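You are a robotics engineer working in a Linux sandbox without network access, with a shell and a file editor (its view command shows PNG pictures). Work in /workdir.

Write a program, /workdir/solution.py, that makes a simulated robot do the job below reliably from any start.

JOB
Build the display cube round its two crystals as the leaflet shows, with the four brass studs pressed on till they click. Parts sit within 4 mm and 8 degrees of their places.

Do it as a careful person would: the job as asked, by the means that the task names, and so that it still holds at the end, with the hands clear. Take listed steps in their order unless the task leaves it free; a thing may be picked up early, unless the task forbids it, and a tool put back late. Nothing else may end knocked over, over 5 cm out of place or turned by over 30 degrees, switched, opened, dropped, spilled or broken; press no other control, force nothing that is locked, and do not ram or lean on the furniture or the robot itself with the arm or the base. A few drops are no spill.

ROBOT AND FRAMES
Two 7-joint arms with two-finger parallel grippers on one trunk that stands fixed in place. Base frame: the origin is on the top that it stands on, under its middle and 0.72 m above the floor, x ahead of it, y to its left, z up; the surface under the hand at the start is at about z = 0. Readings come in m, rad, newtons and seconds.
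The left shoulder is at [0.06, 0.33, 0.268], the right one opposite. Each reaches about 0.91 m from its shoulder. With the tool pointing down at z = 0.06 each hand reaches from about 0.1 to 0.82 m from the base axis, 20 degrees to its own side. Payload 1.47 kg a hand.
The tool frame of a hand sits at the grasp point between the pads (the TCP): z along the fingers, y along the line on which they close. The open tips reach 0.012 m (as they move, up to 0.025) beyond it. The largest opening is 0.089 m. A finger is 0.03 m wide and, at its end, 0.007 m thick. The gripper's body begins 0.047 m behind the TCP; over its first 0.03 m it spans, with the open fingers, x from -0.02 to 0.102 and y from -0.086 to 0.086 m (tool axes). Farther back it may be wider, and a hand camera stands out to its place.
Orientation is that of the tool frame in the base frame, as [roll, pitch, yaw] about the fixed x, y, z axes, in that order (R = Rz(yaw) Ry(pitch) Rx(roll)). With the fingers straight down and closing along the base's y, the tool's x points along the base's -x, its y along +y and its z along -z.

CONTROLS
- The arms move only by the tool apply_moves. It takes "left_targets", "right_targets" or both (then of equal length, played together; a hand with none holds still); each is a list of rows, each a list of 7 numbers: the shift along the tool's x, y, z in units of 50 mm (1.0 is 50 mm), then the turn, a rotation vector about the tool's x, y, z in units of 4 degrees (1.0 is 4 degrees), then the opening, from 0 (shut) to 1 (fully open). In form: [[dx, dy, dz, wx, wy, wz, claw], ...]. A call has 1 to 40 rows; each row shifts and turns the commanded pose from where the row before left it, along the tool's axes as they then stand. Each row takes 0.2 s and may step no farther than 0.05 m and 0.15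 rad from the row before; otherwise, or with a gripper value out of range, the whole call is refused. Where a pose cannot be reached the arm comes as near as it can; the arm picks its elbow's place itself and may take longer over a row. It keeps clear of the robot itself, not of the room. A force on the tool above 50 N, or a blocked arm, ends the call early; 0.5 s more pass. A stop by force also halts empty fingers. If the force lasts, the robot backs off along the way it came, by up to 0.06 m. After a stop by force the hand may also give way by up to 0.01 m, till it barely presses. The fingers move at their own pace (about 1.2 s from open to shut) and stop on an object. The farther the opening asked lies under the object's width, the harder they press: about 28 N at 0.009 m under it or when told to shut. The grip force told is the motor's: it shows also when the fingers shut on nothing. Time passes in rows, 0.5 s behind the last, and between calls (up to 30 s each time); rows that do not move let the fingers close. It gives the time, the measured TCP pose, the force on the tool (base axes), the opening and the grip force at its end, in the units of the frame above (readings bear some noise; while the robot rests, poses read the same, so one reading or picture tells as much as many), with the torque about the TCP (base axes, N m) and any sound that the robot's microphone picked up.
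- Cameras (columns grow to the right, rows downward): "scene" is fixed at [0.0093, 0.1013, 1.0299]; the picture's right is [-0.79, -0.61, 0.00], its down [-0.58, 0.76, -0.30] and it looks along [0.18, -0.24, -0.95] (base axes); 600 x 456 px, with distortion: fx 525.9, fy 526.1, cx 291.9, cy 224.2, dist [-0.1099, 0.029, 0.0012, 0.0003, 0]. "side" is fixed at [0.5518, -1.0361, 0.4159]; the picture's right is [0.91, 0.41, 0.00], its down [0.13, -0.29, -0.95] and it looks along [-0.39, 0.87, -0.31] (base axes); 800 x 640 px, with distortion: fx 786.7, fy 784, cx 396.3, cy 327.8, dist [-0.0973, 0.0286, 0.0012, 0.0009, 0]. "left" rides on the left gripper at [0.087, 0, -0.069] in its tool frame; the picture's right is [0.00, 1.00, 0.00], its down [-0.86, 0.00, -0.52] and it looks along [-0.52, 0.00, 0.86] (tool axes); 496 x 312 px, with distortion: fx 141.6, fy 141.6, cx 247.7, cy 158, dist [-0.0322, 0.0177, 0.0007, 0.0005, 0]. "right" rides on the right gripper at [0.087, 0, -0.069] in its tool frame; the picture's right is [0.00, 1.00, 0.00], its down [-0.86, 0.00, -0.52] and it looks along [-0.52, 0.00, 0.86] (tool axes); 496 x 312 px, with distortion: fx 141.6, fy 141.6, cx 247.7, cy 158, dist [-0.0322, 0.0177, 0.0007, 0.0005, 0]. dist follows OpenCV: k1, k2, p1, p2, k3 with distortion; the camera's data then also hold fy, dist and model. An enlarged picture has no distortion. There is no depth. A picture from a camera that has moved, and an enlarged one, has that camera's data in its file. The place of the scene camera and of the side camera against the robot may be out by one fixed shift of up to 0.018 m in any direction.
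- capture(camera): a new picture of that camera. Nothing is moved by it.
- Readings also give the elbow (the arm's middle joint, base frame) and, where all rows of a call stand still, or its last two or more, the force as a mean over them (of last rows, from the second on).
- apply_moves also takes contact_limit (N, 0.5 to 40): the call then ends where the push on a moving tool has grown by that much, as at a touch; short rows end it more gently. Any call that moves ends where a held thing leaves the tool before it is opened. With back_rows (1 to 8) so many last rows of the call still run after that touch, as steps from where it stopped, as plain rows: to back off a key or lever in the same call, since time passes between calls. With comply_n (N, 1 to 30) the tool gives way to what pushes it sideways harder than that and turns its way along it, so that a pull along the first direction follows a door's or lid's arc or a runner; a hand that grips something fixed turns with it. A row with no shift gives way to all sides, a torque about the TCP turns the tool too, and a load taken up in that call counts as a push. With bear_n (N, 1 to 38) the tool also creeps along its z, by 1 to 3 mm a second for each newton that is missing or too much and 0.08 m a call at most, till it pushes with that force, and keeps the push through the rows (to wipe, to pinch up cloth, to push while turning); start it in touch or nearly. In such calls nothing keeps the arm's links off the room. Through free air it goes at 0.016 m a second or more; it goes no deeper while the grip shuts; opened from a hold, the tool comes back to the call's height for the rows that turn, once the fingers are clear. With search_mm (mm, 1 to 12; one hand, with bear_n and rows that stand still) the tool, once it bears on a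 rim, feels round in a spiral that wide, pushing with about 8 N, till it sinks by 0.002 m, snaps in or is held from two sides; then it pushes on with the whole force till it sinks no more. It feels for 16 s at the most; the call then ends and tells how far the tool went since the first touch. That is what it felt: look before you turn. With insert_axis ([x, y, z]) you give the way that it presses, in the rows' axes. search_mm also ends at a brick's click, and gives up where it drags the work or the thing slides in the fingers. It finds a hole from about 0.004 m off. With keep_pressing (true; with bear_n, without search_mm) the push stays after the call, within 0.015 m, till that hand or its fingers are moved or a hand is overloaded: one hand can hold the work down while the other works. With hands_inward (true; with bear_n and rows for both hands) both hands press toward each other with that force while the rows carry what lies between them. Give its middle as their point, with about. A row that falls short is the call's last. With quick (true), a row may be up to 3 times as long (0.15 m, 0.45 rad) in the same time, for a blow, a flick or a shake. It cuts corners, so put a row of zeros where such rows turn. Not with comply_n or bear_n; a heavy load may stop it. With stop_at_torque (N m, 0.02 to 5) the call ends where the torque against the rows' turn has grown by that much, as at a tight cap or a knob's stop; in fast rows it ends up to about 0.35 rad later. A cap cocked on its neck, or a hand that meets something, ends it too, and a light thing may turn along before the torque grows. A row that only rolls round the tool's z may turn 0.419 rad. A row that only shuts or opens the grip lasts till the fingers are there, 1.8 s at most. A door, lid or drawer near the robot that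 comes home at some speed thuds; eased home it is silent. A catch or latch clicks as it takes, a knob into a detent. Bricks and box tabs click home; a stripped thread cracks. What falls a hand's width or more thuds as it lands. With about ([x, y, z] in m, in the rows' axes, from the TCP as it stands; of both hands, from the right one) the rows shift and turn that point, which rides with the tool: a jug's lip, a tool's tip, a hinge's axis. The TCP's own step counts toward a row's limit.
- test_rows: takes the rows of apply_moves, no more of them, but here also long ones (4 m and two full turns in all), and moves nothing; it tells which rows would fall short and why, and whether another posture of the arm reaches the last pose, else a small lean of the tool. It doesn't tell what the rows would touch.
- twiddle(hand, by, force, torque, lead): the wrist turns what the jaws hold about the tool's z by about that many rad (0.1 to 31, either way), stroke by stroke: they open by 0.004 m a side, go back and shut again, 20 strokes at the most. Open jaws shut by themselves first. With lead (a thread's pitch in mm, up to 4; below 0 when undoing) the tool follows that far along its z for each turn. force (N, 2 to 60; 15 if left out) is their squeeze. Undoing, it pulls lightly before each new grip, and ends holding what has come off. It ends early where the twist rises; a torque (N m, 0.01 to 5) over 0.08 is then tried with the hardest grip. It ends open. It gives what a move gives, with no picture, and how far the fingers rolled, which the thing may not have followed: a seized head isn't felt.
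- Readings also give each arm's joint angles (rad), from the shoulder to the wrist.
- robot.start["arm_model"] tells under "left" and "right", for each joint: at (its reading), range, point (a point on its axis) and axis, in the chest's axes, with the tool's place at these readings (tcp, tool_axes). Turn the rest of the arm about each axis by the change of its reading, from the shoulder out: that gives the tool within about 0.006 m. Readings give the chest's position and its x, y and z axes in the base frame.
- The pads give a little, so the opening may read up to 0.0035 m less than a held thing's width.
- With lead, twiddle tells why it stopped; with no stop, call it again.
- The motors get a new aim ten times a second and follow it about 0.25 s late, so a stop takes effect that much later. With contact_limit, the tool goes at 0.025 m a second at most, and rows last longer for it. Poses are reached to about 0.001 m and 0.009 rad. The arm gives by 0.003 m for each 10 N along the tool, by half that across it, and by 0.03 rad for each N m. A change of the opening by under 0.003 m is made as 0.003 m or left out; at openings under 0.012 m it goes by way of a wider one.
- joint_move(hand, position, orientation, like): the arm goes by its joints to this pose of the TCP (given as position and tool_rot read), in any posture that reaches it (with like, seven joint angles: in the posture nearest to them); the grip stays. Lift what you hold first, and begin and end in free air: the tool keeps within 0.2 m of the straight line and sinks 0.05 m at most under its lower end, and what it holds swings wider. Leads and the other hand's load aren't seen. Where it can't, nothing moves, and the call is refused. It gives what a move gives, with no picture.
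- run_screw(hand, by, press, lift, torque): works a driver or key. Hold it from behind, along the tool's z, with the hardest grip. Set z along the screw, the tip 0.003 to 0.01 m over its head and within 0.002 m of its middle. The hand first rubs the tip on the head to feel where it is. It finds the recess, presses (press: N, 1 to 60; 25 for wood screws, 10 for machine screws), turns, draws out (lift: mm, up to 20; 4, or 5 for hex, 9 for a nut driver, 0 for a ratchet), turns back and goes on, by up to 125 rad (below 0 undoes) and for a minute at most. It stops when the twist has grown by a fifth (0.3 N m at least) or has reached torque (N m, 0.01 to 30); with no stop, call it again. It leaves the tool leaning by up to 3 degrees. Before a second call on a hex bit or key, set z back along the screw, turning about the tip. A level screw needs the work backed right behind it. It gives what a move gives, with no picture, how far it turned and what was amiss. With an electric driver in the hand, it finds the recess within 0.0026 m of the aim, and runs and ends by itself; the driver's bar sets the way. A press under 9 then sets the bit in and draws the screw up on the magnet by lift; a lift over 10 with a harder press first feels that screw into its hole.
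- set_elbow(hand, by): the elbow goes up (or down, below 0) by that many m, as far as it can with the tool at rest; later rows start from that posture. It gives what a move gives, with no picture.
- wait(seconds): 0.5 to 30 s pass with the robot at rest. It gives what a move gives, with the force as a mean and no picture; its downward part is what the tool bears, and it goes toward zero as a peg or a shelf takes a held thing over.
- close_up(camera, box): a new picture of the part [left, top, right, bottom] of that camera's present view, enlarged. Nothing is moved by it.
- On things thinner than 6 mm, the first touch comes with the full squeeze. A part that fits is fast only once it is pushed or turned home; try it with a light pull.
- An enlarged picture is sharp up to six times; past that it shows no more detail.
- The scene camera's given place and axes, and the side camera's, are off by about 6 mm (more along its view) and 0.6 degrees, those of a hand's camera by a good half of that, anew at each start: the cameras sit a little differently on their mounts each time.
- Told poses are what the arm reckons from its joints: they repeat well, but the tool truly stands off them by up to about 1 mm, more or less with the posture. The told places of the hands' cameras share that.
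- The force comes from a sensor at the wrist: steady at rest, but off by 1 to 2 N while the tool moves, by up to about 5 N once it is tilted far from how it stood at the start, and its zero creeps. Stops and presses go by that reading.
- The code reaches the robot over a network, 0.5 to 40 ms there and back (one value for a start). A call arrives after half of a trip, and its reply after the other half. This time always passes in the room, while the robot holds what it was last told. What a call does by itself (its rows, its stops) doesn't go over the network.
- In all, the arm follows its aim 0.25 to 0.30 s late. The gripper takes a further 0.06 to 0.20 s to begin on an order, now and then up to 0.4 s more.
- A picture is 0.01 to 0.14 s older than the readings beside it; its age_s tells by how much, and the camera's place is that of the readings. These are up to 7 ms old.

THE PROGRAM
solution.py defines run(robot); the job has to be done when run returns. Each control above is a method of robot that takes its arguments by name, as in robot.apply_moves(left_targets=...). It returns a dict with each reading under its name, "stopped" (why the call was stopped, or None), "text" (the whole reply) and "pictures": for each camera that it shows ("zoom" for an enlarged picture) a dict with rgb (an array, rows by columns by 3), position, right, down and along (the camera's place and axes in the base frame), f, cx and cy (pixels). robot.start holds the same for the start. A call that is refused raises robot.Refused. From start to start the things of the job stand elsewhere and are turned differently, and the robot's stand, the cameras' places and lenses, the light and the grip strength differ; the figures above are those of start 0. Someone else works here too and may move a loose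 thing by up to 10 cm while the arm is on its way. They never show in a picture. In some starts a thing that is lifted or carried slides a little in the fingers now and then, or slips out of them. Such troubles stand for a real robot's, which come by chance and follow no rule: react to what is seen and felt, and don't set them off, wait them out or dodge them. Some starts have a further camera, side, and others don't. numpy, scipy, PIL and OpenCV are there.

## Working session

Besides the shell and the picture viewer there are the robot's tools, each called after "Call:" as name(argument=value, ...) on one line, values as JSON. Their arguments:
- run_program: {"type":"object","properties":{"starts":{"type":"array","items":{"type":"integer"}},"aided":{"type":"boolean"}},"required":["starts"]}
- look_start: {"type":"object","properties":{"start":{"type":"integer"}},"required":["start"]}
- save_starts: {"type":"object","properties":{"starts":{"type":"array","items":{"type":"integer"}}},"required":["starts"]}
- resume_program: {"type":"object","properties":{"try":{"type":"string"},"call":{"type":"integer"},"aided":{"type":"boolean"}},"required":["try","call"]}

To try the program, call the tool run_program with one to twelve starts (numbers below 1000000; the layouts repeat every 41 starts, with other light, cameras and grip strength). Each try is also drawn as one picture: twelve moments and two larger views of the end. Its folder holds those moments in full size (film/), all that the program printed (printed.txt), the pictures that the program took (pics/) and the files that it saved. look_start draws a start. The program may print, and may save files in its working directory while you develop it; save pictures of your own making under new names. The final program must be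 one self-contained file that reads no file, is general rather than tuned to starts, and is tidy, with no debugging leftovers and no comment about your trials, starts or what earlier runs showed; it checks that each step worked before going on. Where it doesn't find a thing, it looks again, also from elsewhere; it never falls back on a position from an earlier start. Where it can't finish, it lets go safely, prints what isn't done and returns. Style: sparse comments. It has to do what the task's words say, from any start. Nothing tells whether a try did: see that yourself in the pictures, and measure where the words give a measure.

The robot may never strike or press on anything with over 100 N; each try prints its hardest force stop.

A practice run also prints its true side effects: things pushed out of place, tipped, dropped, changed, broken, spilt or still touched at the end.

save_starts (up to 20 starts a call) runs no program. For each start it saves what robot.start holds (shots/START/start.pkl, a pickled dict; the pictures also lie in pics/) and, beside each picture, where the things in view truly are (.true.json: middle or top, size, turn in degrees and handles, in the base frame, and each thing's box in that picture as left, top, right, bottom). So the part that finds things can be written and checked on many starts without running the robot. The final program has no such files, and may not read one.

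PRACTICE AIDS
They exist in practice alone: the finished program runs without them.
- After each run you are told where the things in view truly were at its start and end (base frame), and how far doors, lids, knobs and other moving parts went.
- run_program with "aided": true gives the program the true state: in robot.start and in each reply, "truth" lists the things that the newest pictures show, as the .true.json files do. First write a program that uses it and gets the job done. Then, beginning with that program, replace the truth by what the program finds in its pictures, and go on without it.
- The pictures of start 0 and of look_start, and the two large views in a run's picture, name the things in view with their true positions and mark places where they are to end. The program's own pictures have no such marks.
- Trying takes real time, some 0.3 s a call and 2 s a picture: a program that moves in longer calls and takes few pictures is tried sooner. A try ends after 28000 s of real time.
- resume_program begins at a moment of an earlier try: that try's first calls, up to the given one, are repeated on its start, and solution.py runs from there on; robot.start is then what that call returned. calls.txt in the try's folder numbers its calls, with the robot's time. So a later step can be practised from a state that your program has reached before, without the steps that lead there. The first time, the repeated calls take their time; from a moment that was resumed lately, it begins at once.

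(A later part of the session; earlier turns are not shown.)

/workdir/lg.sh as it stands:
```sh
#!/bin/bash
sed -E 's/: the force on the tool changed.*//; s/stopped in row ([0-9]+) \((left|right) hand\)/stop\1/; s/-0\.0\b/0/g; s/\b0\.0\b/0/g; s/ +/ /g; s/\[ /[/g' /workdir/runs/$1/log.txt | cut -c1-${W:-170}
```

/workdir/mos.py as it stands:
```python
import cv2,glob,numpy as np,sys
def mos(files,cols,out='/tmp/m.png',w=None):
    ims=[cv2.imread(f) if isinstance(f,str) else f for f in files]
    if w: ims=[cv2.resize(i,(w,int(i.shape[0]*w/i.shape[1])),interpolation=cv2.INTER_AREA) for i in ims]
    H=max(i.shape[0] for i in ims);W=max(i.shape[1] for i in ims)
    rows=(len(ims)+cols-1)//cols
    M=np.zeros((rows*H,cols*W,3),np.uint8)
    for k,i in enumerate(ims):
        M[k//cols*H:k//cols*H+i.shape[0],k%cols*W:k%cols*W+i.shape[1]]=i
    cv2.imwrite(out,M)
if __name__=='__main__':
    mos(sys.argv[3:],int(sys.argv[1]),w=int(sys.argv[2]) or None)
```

```bash
cd /workdir; W=190 ./lg.sh 017_start2 | grep -v "seen\|^cal\|surveyed\|reviewed" | head -150
```

```text
outlook left [354.7 -55.1 379.7 | -165.5 -0.2 90.2] 8 410 3.4
outlook right [117.2 -573.8 380.5 | -165.3 0.1 -89.8] 5 189 14.2
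mount [-2.1776 2.3441 -1.9109 3.2877 2.2472 7.1082 -0.3096 -1.5348 -0.7665 1.4197 -0.5229 -4.8795] 0.32647205828243464 0.7836048248820524
bias [0. 0. -0.7664] [315.0 -92.4 0 | 0 0 -88.4]
mount [-1.6995 2.6751 -0.3245 1.1745 -7.6234 11.9887 -1.4614 2.9904 -0.1151 0.0729 -0.4062 -12.2068] 0.34899746129917153 0.8814085917782729
bias [-0.4988 -1.4163 -0.1151] [315.0 -92.4 0 | 0 0 -88.8]
leaflet [595.0 -95.0 0 | 0 0 -90.0] [598.7 -96.2 0 | 0 0 -90.3] 0.8153846153846154
pick tall crystal right 0 0.0285 0.016 57.1
 sight tall crystal [445.3 30.6 0 | 0 0 0] off [-8.9 -10.4 0 | 0 0 0] 0.62 0.47 TRUE[-1.3 -1.6 -0. ] t0
pick tall crystal right 0 0.0285 0.016 64.6
 sight tall crystal [445.1 30.4 0 | 0 0 0] off [-0.2 -0.2 0 | 0 0 0] 0.62 0.75 TRUE[-1.1 -1.4 -0. ] t0
 gap 0.0284 [-0.5 0.2 0.4] [0.1 -0.3 -0.1 | 0 0.2 -0.2] None
 grip [0.5 0.2 0 | 0 0 0] 0.45 TRUE[-0.9 -1.6 -0. ] t0
 lifted 0.0284 [0. 0.3 -0.9] None
 measure plinth [0.2 -0.2 0 | 0 0 -0.1] 0.94 TRUE[1.4 -0.8 0. ] t0
 load 0 0.79 0.0284 TRUE[-0.5 -1.4 0.1] t0
 measure plinth [0 0.3 0 | 0 0 0] 0.95 TRUE[1.4 -1.1 0. ] t0
 at [0.1 0 0.3 | -0.1 0 0.3] [-0.4 0.1 0.1] 0.0284
 at [0.1 0 0.2 | 0.1 -0.2 -0.4] [0. 0. 8.8] 0.0284
 at [0.1 0 0.2 | 0.1 -0.2 -0.4] [0. 0. 8.8] 0.0284
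 measure tall crystal [-30.9 -7.6 18.7 | -0.3 0.1 89.2] 0.72 TRUE[-1. -1.4 -0.8] t0
pick squat crystal right 0 0.0375 0.016 90.4
 sight squat crystal [442.4 -184.5 0 | 0 0 0] off [7.0 11.0 0 | 0 0 0] 0 0 TRUE[-14.4 -17.5 0.5] t0
LOST the squat crystal is not where it was
 TRUTH squat crystal [((0.394, -0.244, 0.022), 0)]
outlook right [236.0 -444.8 380.4 | -165.2 0.4 -0.6] 4 0 103.3
pick squat crystal left 0 0.0375 0.016 103.3
 sight squat crystal [392.5 -243.0 0 | 0 0 0] off [-4.2 -3.6 0 | 0 0 0] 0.69 0.86 TRUE[1.5 -1. 0.5] t0
pick squat crystal left 0 0.0375 0.016 113.9
 sight squat crystal [393.5 -241.6 0 | 0 0 0] off [1.1 1.4 0 | 0 0 0] 0.71 0.88 TRUE[0.5 -2.4 0.5] t0
 gap 0.0376 [-0.3 -0.3 0.6] [-0.1 0 -0.1 | 0 0 -0.1] None
 grip [0.5 0.9 0 | 0 0 0] 0.63 TRUE[-1.3 -3.3 0.5] t0
 lifted 0.0376 [0.3 -0.4 -0.5] None
 measure plinth [-0.7 0 0 | 0 0 0.2] 0.96 TRUE[2.1 -1.2 0. ] t0
 load 0 0.92 0.0376 TRUE[-0.3 -2.8 0.1] t0
 measure plinth [-0.1 -0.3 0 | 0 0 0.2] 0.92 TRUE[2.2 -0.9 0. ] t0
 at [0.1 0 4.1 | 0 0 0] [0.5 0.3 0.1] 0.0376
 load 0 0.82 0.0376 TRUE[-0.8 -3. 0.4] t0
 at [-0.6 0.6 0 | 0.1 0 -0.1] [-0.7 1.2 7.3] 0.0376
 at [-0.6 0.6 0 | 0.1 0 -0.1] [-0.7 1.2 7.3] 0.0376
 measure squat crystal [31.1 -8.9 18.4 | 0.4 0.1 90.1] 0.88 TRUE[-0.8 -2.7 0.1] t0
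pick mirror left 0 0.005 0.016 139.5
 sight mirror [418.8 168.4 10.0 | 0 0 -4.4] off [0 0 0 | 0 0 0.2] 0.81 0.94 TRUE[0.4 -1.4 -0. ] t0
 gap 0.0048 [0.3 0.2 0.1] [-0.2 0 -0.3 | -0.2 0.1 0.2] None
 grip [0.6 0 0 | 0 0 0] 0.84 TRUE[-0.1 -1.4 0. ] t0
 lifted 0.0048 [0.1 -0.6 -0.9] None
 measure plinth [0.8 0.4 0 | 0 0 0.1] 0.9 TRUE[1.3 -1.2 0. ] t0
 load 0 0.72 0.0048 TRUE[-0.5 -1.2 0.2] t0
 foot [-0.4 0.4 0 | 0 0 0] 0.9 TRUE[-0.1 -1.6 0.2] t0
 measure plinth [-0.3 0 0 | 0 0 0.1] 0.91 TRUE[1.7 -1.3 0. ] t0
 at [-0.1 0.1 12.1 | 0.2 0.2 0] [-0.1 -0.4 0.3] 0.0048
 load 0 0.56 0.0048 TRUE[-0.8 -1.2 -12.1] t0
 at [-0.1 0.1 11.9 | 0.2 -0.1 0] [0.2 -0.7 7.5] 0.0048
 load 0 0.55 0.0048 TRUE[-0.6 -1.1 -11.9] t0
 at [-0.1 0.1 11.9 | 0.2 -0.1 0] [0.2 -0.7 7.5] 0.0048
 load 0 0.55 0.0048 TRUE[-0.6 -1.1 -11.9] t0
 MISSED
 load 0 0.55 0.0048 TRUE[-0.7 -3.1 0.8] t0
 foot [0.5 -2.2 0 | 0 0 0] 0.75 TRUE[-1.2 -0.9 0.8] t0
 measure plinth [-0.1 0 0 | 0 0 0] 0.9 TRUE[1.7 -1.2 0. ] t0
 at [0.6 -1.8 13.3 | -0.6 -0.2 -0.1] [0.4 -1.3 0.7] 0.0048
 load 0 0.55 0.0048 TRUE[-1.1 1.1 -12.3] t1
 at [-0.1 -1.7 12.9 | -0.3 -0.1 -0.1] [1.5 -5.7 5. ] 0.0053
 load 0 0.57 0.0053 TRUE[-0.5 1.2 -11.9] t1
 at [-0.1 -1.7 12.9 | -0.3 -0.1 -0.1] [1.5 -5.7 5. ] 0.0053
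 load 0 0.57 0.0053 TRUE[-0.5 1.2 -11.9] t1
 MISSED
 load 0 0.56 0.0048 TRUE[-0.4 -4.4 1.2] t0
 foot [-0.4 -2.1 0 | 0 0 0] 0.6 TRUE[0.1 -2.3 1.2] t0
 measure plinth [-0.2 0.2 0 | 0 0 0] 0.88 TRUE[1.9 -1.4 0. ] t0
 at [-0.5 -1.6 15.1 | -0.4 0 -0.2] [0.3 -2.7 -0.9] 0.0048
 load 0 0.53 0.0048 TRUE[-0.3 1.7 -12.1] t3
 at [0 0.1 16.0 | -0.2 -0.2 0.1] [0.6 -7.3 4.7] 0.0048
 load 0 0.53 0.0048 TRUE[-0.6 1.2 -12. ] t4
 at [0 0.1 16.0 | -0.2 -0.2 0.1] [0.6 -7.3 4.7] 0.0048
 load 0 0.53 0.0048 TRUE[-0.6 1.2 -12. ] t4
 MISSED
 load 0 0.54 0.0048 TRUE[-1.4 -4.6 1.4] t0
 foot [0.1 -3.7 0 | 0 0 0] 0.65 TRUE[-1.5 -0.8 1.4] t0
 measure plinth [-1.3 -0.1 0 | 0 0 0.2] 0.86 TRUE[1.2 -1.3 0. ] t0
 at [0.3 -0.8 23.4 | -0.3 -0.2 -0.1] [0.4 0.1 -1.4] 0.0053
 load 0 0.52 0.0053 TRUE[0.2 1.4 4.6] t4
 MISSED
 load 0 0.55 0.0048 TRUE[-2.2 -2.9 0.7] t0
 foot [-0.4 -0.1 0 | 0 0 0] 0.6 TRUE[-1.8 -2.8 0.7] t0
 measure plinth [0.2 -0.3 0 | 0 0 0.2] 0.88 TRUE[1. -1. 0.] t0
 at [0.3 -1.0 18.2 | -0.1 0.3 0] [0.3 -0.9 -1.7] 0.0048
 load 0 0.54 0.0048 TRUE[-0.1 3.8 9.8] t5
 at [0.9 -1.1 17.5 | -0.2 -0.2 0.2] [-1.4 -1.8 5.3] 0.0053
 load 0 0.53 0.0053 TRUE[-0. 3.8 10.5] t5
 at [0.9 -1.1 17.5 | -0.2 -0.2 0.2] [-1.4 -1.8 5.3] 0.0053
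 load 0 0.53 0.0053 TRUE[-0. 3.8 10.5] t5
 MISSED
 load 0 0.56 0.0048 TRUE[0.5 -4.4 0.4] t0
 foot [0.3 -0.1 0 | 0 0 0] 0.65 TRUE[0.1 -4.4 0.4] t0
 measure plinth [-1.2 0.4 0 | 0 0 0.3] 0.83 TRUE[1.3 -0.4 0. ] t0
 at [0 -0.7 18.2 | 0.1 -0.3 0] [0.8 -1. 0.5] 0.0053
 load 0 0.54 0.0053 TRUE[-1.3 3.3 10.8] t5
 at [-0.4 -0.7 17.9 | -0.2 -0.5 0] [2.5 -2.7 3.6] 0.0053
 load 0 0.53 0.0053 TRUE[-0.8 3. 11.1] t5
 at [-0.4 -0.7 17.9 | -0.2 -0.5 0] [2.5 -2.7 3.6] 0.0053
 load 0 0.53 0.0053 TRUE[-0.8 3. 11.1] t5
 MISSED
 load 0 0.57 0.0048 TRUE[-1.7 -7. 0.7] t0
 foot [0 -0.2 0 | 0 0 0] 0.6 TRUE[-1.7 -6.8 0.7] t0
 measure plinth [-1.4 -0.6 0 | 0 0 0.2] 0.9 TRUE[0.6 -0.7 0. ] t0
 at [0.5 -0.6 21.7 | -0.9 0.4 0] [-0.2 -1.8 -1.3] 0.0053
 load 0 0.54 0.0053 TRUE[0.1 3.4 6.3] t5
 MISSED
 load 0 0.58 0.0048 TRUE[0.5 -6.7 1.4] t0
 foot [-0.4 0.5 0 | 0 0 0] 0.6 TRUE[0.9 -7.2 1.4] t0
 measure plinth [-0.3 -0.1 0 | 0 0 0.1] 0.87 TRUE[1. -0.6 0. ] t0
 at [-0.2 -0.5 17.8 | 0.3 -0.5 0] [0.5 -3.4 -1.3] 0.0048
 load 0 0.54 0.0048 TRUE[-1.1 4.3 9.2] t4
 at [-0.8 -0.5 17.4 | 0.2 0.1 0] [1.8 -3.5 5.3] 0.0048
 load 0 0.55 0.0048 TRUE[-1.1 4.2 9.6] t4
 at [-0.8 -0.5 17.4 | 0.2 0.1 0] [1.8 -3.5 5.3] 0.0048
 load 0 0.55 0.0048 TRUE[-1.1 4.2 9.6] t4
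 MISSED
 load 0 0.56 0.0048 TRUE[-1.5 -7.6 1. ] t0
 foot [0 -0.1 0 | 0 0 0] 0.65 TRUE[-1.5 -7.4 1. ] t0
 measure plinth [-2.3 -0.8 0 | 0 0 0.2] 0.8 TRUE[1.2 -0.8 0. ] t0
 at [2.8 -4.1 31.3 | 0.2 -0.3 -0.4] [0.2 -0.1 -0.7] 0.0048
 load 0 0.55 0.0048 TRUE[-2. -5.8 9.8] t0
 MISSED
 load 0 0.54 0.0048 TRUE[1.9 -10.4 0.6] t0
 foot [0.4 6.3 0 | 0 0 0] 0.6 TRUE[-0.6 0.4 -11.3] t0
 measure plinth [-0.1 0 0 | 0 0 0.2] 0.87 TRUE[1.4 -0.8 0. ] t0
 at [-0.3 -2.4 27.7 | 0.2 -0.5 0.1] [0.8 -0.3 -0.8] 0.0053
 load 0 0.6 0.0053 TRUE[-0.9 9.2 1.3] t0
 MISSED
TROUBLE the mirror doesn't go in
 load 0 0.47 0.0048 TRUE[0.2 2.1 -11. ] t3
 set down [-0.1 0.1 25.5 | 0.2 0 -0.1] [0.2 -0.7 0.8] stop4
pick mirror left 0 0.005 0.016 251.6
 sight mirror [418.8 168.4 10.0 | 0 0 -4.1] off [0.1 0 0 | 0 0 0.4] 0.79 0.65 TRUE[-0.8 0.5 9. ] t8
 gap 0.0048 [0.5 -0.3 0.1] [0.3 0.3 0.2 | -0.1 -0.2 0] None
 grip [0.3 0 0 | 0 0 0] 0.45 TRUE[0.2 0.6 9. ] t8
 lifted 0.0048 [0.5 -0.2 -0.7] None
 measure plinth [0.4 -0.1 0 | 0 0 0.1] 0.86 TRUE[1. -0.7 0. ] t0
 load 0 0.81 0.0048 TRUE[-0.2 0.6 9. ] t9
 foot [0.5 -2.5 0 | 0 0 0] 0 TRUE[-0.4 -8. 1. ] t0
 measure plinth [-0.2 -0.1 0 | 0 0 0.1] 0.86 TRUE[1.2 -0.6 0. ] t0
 at [0.3 0.1 1.9 | 0.2 -0.1 0] [0.3 -0.4 1. ] 0.0048
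 at [-0.4 -0.4 1.5 | 0 0.1 -0.1] [0.9 -2.5 6.2] 0.0048
 at [-0.4 -0.4 1.5 | 0 0.1 -0.1] [0.9 -2.5 6.2] 0.0048
 measure mirror [0.1 54.8 18.1 | 0 0.3 89.9] 0.83 TRUE[-0.6 0.6 9.9] t10
pick side pane right 0 0.005 0.016 286.4
 sight side pane [266.1 140.7 10.0 | 0 0.2 -94.6] off [-0.1 0 0 | 0 0.2 0] 0.83 0.94 TRUE[1.5 0. 0.5] t0
 gap 0.0048 [0. -0.2 0. ] [-0.3 0.2 0.3 | 0 0.1 0.1] None
```

```bash
cd /workdir; W=250 ./lg.sh 017_start2 | grep "seen\|surveyed\|reviewed" | tail -22 | cut -c1-200 | tail -3;  W=150 ./lg.sh 017_start2 | grep -v "seen\|^cal\|surveyed\|reviewed" | tail -n +151 | grep -v "measure plinth\|gap\|lifted"; for s in 2 3 5 8; do ./lg.sh 017_start$s | grep -E "^ sight" | grep -o "sight.*off \[[^|]*" | sed 's/\[.*off//; s/sight //' | tr '\n' ';'; echo; done
```

```text
 seen clip 0.2 [340.1 -213.1 0 | 0 0 19.2]
 seen stud 0.2 [65.9 -115.6 0 | 0 0 0]
 seen clip 0.14 [334.7 -214.4 0 | 0 0 19.1]
 grip [-0.7 0 0 | 0 0 0] 0.77 TRUE[1. -0. 0.5] t0
 load 0 0.87 0.0048 TRUE[1.5 0.9 -0. ] t0
 foot [0.3 1.5 0 | 0 0 0] 0.98 TRUE[1.2 -0.6 -0. ] t0
 at [0.1 0.1 0.1 | 0.1 0 -0.1] [-0.1 -0.3 0.4] 0.0048
 at [0 0 0 | 0.1 0 -0.1] [1. -0.1 6.3] 0.0048
 at [0 0 0 | 0.1 0 -0.1] [1. -0.1 6.3] 0.0048
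 measure side pane [-78.0 -0.1 18.0 | 0.1 -0.2 -0.1] 0.91 TRUE[0.7 -1.1 0.5] t0
pick side pane right 0 0.005 0.016 333.2
 sight side pane [272.5 220.0 10.0 | 0 -0.3 -94.7] off [0.2 0 0 | 0 -0.3 -0.1] 0.85 0.96 TRUE[1.4 -0.4 0.5] t0
 grip [-0.7 0 0 | 0 0 0] 0.83 TRUE[0.7 -0.5 0.5] t0
 load 0 0.89 0.0048 TRUE[2.1 -0.1 -0.5] t0
 foot [0 0.9 0 | 0 0 0] 0.65 TRUE[2.1 -1. -0.5] t0
 at [0.3 0 0.4 | 0.2 -0.1 0] [-0.4 0.1 0.6] 0.0048
 at [-0.3 0 0.1 | -0.1 0.1 0] [-1.4 -1.3 8.6] 0.0048
 at [-0.3 0 0.1 | -0.1 0.1 0] [-1.4 -1.3 8.6] 0.0048
 measure side pane [78.0 0.1 18.0 | -0.1 -0.1 0] 0.91 TRUE[2.1 -0.5 0.5] t0
pick clip left 0 0.0132 0.016 368.4
 sight clip [173.3 -97.0 0 | 0 0 5.7] off [0 0.1 0 | 0 0 1.9] 0.64 0.79 TRUE[-0.5 -1.9 0. ] t0
 grip [0.6 0.5 0 | 0 0 0] 0.61 TRUE[-1.1 -2.4 -0. ] t0
 load 0 0.81 0.0128 TRUE[-0.4 -1.8 0.1] t0
 measure side pane [-78.0 -0.1 18.0 | 0.1 0 -0.2] 0.71 TRUE[0.6 -1.7 0.5] t0
 at [-0.5 -0.3 9.0 | 0 0 -0.1] [0.5 0. 1. ] 0.0128
 load 0 0.82 0.0128 TRUE[-0.6 -2. -0. ] t0
 at [1.1 0.2 8.8 | 0.1 -0.2 0] [1.2 -0.4 6.8] 0.0128
 load 0 0.81 0.0128 TRUE[-1.1 -1.5 0.2] t0
 at [0.7 -1.8 8.9 | -0.1 0 -0.6] [-1.3 -0.4 9.5] 0.0128
 load 0 0.82 0.0128 TRUE[-0.8 -1.6 0.1] t0
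 MISSED
 load 0 0.81 0.0128 TRUE[-0.6 -1.6 -0.1] t0
 measure side pane [-78.2 -0.1 18.0 | 0.1 0.1 -0.3] 0.66 TRUE[1.7 -1.7 0.5] t0
 at [-0.8 -1.1 9.1 | -0.1 -0.1 0.5] [0.6 -0.3 0.9] 0.0128
 load 0 0.82 0.0128 TRUE[-1.2 -1.2 -0.1] t0
 at [0.1 0.6 8.9 | 0.2 0.2 0.2] [1.3 -0.2 7.2] 0.0128
 load 0 0.81 0.0128 TRUE[-1.2 -1.8 0.1] t0
 at [-0.3 -1.9 8.9 | 0.1 0 -0.6] [0. 0. 7.6] 0.0128
 load 0 0.81 0.0128 TRUE[-0.8 -1.4 0.1] t0
 MISSED
 load 0 0.81 0.0128 TRUE[-0.8 -1.7 -0.4] t0
 measure side pane [-78.0 -0.1 18.0 | 0.1 0.2 -0.2] 0.71 TRUE[1.3 -1.7 0.5] t0
 at [-0.3 -2.4 9.0 | -0.2 0.1 0.9] [0.7 -0.1 1. ] 0.0128
 load 0 0.81 0.0128 TRUE[-0.5 -1.9 -0. ] t0
 at [0.6 -1.8 8.8 | 0.1 0.3 0] [1.3 -0.2 6.9] 0.0128
 load 0 0.81 0.0128 TRUE[-0.4 -1.6 0.2] t0
 at [0.9 -4.1 8.8 | 0.2 0 -1.0] [-2.1 -0.4 9.8] 0.0128
 load 0 0.81 0.0128 TRUE[-0.7 -1.2 0.2] t0
 MISSED
 load 3.5 0.74 0.0128 TRUE[-0.4 -2. 0.6] t0
 measure side pane [-77.7 -0.1 18.0 | 0.1 0.2 -0.1] 0.74 TRUE[1.1 -0.7 0.5] t0
 at [-0.9 0.9 6.9 | -0.1 0.2 0.7] [-0.3 -0.2 0.7] 0.0128
 load 3.5 0.73 0.0128 TRUE[-0.3 -1.2 0.1] t0
 at [0 2.1 -0.3 | -0.3 0 0.2] [-2.7 -0.1 7.9] 0.0128
 at [0 2.1 -0.3 | -0.3 0 0.2] [-2.7 -0.1 7.9] 0.0128
 measure clip [-78.4 -32.4 118.0 | -0.3 -0.2 -180.0] 0.86 TRUE[-1.1 0.4 0. ] t0
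pick clip left -0.2 0.0132 0.016 482.8
 sight clip [289.3 -226.1 0 | 0 0 29.7] off [-0.6 -0.4 0 | 0 0 -0.2] 0.71 0.82 TRUE[-1.2 -1.5 0. ] t0
 grip [0.9 0.2 0 | 0 0 0] 0.69 TRUE[-0.7 -1.3 0. ] t0
 heard: thud
SWING OFF stopped (left hand): the held thing left the tool; the commanded pose is now the measured one [0.7871 0.0205 0.0131 2.0582 0.1615 1.1994 0.7
 DROPPED clip [288.8 -227.1 180.5 | 180.0 11.4 -60.2] stopped (left hand): the held thing left the tool; the commanded pose is now the measured one
LOST the clip is not where it was
 TRUTH clip [((0.268, -0.431, 0.015), 0), ((0.277, -0.011, 0.133), 0), ((0.286, -0.313, 0.015), 0), ((0.343, -0.213, 0.007), 90)]
outlook left [362.0 -57.4 382.0 | -165.2 0 89.3] 6 22 501.8
pick clip left -0.3 0.02 0.016 relay 501.8
 sight clip [337.2 -215.9 0 | 0 0 -163.7] off [0.5 3.1 0 | 0 0 86.0] 0.43 0.45 TRUE[-6.4 -1.2 -8. ] t90
LOST the clip is not where it was
 TRUTH clip [((0.268, -0.431, 0.015), 0), ((0.277, -0.011, 0.133), 0), ((0.286, -0.313, 0.015), 0), ((0.343, -0.213, 0.007), 90)]
outlook right [356.3 -574.6 380.2 | -165.0 0.7 -0.9] 2 10 515.4
outlook left [361.7 -57.0 382.3 | -165.2 0 89.6] 7 8 519.6
pick clip left -0.3 0.02 0.016 relay 519.6
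 sight clip [337.8 -215.7 0 | 0 0 -168.2] off [0.5 2.3 0 | 0 0 81.6] 0.42 0.45 TRUE[-5.7 -1.6 -8. ] t90
pick clip left -0.2 0.0132 0.016 530.5
 sight clip [336.9 -216.1 0 | 0 0 -161.6] off [0.9 0.2 0 | 0 0 6.6] 0.42 0.49 TRUE[-6.8 -1. -8. ] t90
pick clip left -0.2 0.0132 0.016 533.2
 sight clip [337.8 -215.5 0 | 0 0 -169.2] off [-1.0 -0.2 0 | 0 0 -7.6] 0.47 0.38 TRUE[-5.6 -1.5 -8. ] t90
LOST the clip is not where it was
 TRUTH clip [((0.268, -0.431, 0.015), 0), ((0.277, -0.011, 0.133), 0), ((0.286, -0.313, 0.015), 0), ((0.343, -0.213, 0.007), 90)]
outlook right [355.3 -574.9 380.4 | -165.0 0.5 -0.7] 2 10 541.5
outlook left [361.7 73.0 382.5 | -165.3 0.2 89.5] 6 1 546.7
outlook left [361.4 -56.2 382.0 | -165.3 0.1 89.4] 7 1 550.1
pick clip left -0.3 0.02 0.016 relay 550.1
 sight clip [338.0 -215.8 0 | 0 0 -168.1] off [0 2.3 0 | 0 0 81.5] 0.42 0.45 TRUE[-5.4 -1.7 -8. ] t90
LOST the clip is not where it was
 TRUTH clip [((0.268, -0.431, 0.015), 0), ((0.277, -0.011, 0.133), 0), ((0.286, -0.313, 0.015), 0), ((0.343, -0.213, 0.007), 90)]
outlook right [355.4 -574.3 380.5 | -165.4 0.5 -0.8] 2 10 568.5
outlook left [361.5 -56.8 381.9 | -165.2 -0.1 89.2] 7 8 572.9
outlook left [361.8 71.9 382.2 | -165.3 0.1 89.2] 5 1 576.6
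outlook right [361.0 -185.6 380.1 | -165.2 0.5 89.5] 7 1 581.6
outlook left [236.9 -50.5 382.2 | -165.2 0 -90.8] 6 0 591.5
outlook right [356.8 -444.1 380.1 | -165.3 0.4 -0.7] 4 0 597.3
outlook left [242.8 73.8 382.2 | -165.2 -0.1 89.3] 7 0 607.4
outlook left [240.7 -186.6 380.7 | -165.3 -0.2 89.2] 6 0 613.3
outlook left [362.7 208.6 382.1 | -165.1 0.3 179.4] 4 0 621.5
tall crystal  [-8.9 -10.4 0 ;tall crystal  [-0.2 -0.2 0 ;squat crystal  [7.0 11.0 0 ;squat crystal  [-4.2 -3.6 0 ;squat crystal  [1.1 1.4 0 ;mirror  [0 0 0 ;mirror  [0.1 0 0 ;side pane  [-0.1 0 0 ;side pane  [0.2 0 0 ;clip  [0 0.1 0 ;clip  [-0.6 -0.4 0 ;clip  [0.5 3.1 0 ;clip  [0.5 2.3 0 ;clip  [0.9 0.2 0 ;clip  [-1.0 -0.2 0 ;clip  [0 2.3 0 ;
tall crystal  [1.3 1.9 0 ;squat crystal  [-0.1 1.6 0 ;mirror  [-0.4 0 0 ;side pane  [-0.8 0 0 ;side pane  [-0.5 0 0 ;clip  [1.4 0.7 0 ;clip  [0.4 1.3 0 ;clip  [0.9 0.8 0 ;clip  [0.1 -0.1 0 ;top pane  [0.8 -0.7 0 ;stud  [-0.5 -0.3 0 ;stud  [-0.1 0 0 ;stud  [0.5 1.2 0 ;stud  [0.4 0.7 0 ;stud  [1.1 0.3 0 ;stud  [-0.7 -0.2 0 ;
tall crystal  [0.4 -0.5 0 ;squat crystal  [-0.5 -2.7 0 ;mirror  [-0.1 0 0 ;side pane  [0.2 0 0 ;side pane  [1.0 0 0 ;clip  [0.3 0.9 0 ;clip  [-0.1 0.3 0 ;clip  [-0.5 0 0 ;clip  [-1.7 1.0 0 ;clip  [-0.5 -0.7 0 ;clip  [-1.0 -0.1 0 ;clip  [1.4 2.0 0 ;top pane  [-1.0 0.9 0 ;stud  [0.5 -1.0 0 ;stud  [-0.2 -0.8 0 ;stud  [-0.2 0.5 0 ;stud  [-0.4 -0.6 0 ;stud  [-0.5 0.1 0 ;
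tall crystal  [1.6 0.9 0 ;squat crystal  [1.8 0.8 0 ;mirror  [1.8 0 0 ;side pane  [-1.2 0 0 ;side pane  [-0.9 0 0 ;clip  [1.3 1.1 0 ;clip  [0.5 -0.7 0 ;clip  [-1.9 -1.3 0 ;clip  [1.2 -1.9 0 ;clip  [0.8 0 0 ;top pane  [0.1 -0.8 0 ;stud  [0.8 -0.4 0 ;stud  [1.9 0.8 0 ;stud  [-0.1 -0.9 0 ;stud  [0.1 0.8 0 ;stud  [0.5 -0.3 0 ;stud  [-1.1 0.4 0 ;
```

```bash
cd /workdir; python3 mos.py 4 440 $(ls runs/017_start2/*.jpg | grep -E "(grip|load|foot)_mirror" | sed -n '1,4p;7,8p') $(ls runs/017_start2/*.jpg | grep -E "foot_side" | head -2)
```

```text
(no output)
```

View /tmp/m.png

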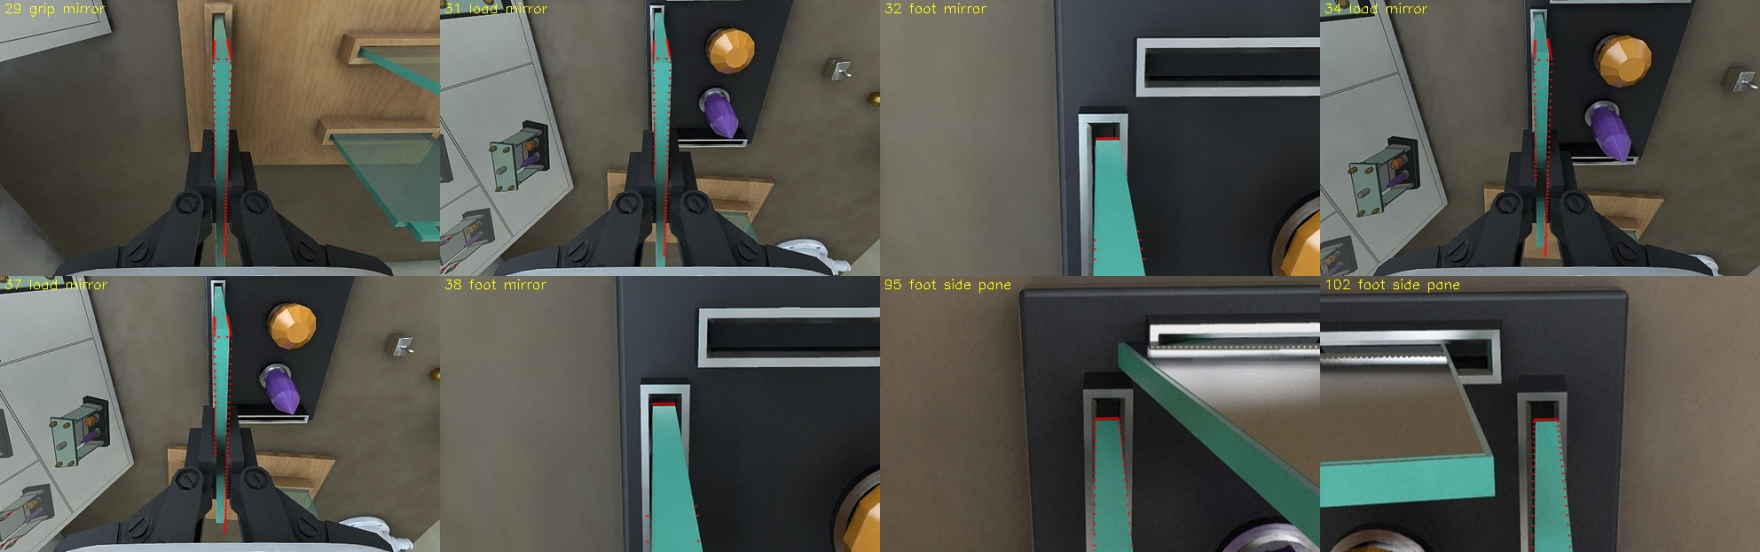

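```bash
cd /workdir && wc -l src/* && cat build.sh
```

```text
   191 src/a_kin.py
   221 src/b_plan.py
   136 src/c_arm.py
   259 src/d_view.py
    34 src/dbg.py
   145 src/e_parts.py
   144 src/f_world.py
   151 src/g_see.py
    96 src/h_move.py
   194 src/hh_find.py
   339 src/i_job.py
   275 src/old_job.txt
    33 src/old_stub.py
    49 src/t1.py
    18 src/t2.py
    44 src/t3.py
    21 src/t4.py
     7 src/t5.py
    25 src/thead.py
  2382 total
#!/bin/bash
cd /workdir; cat src/a_kin.py src/dbg.py $(LC_ALL=C ls src/[b-k]*_*.py) "$@" > solution.py; cp solution.py lib.py
```

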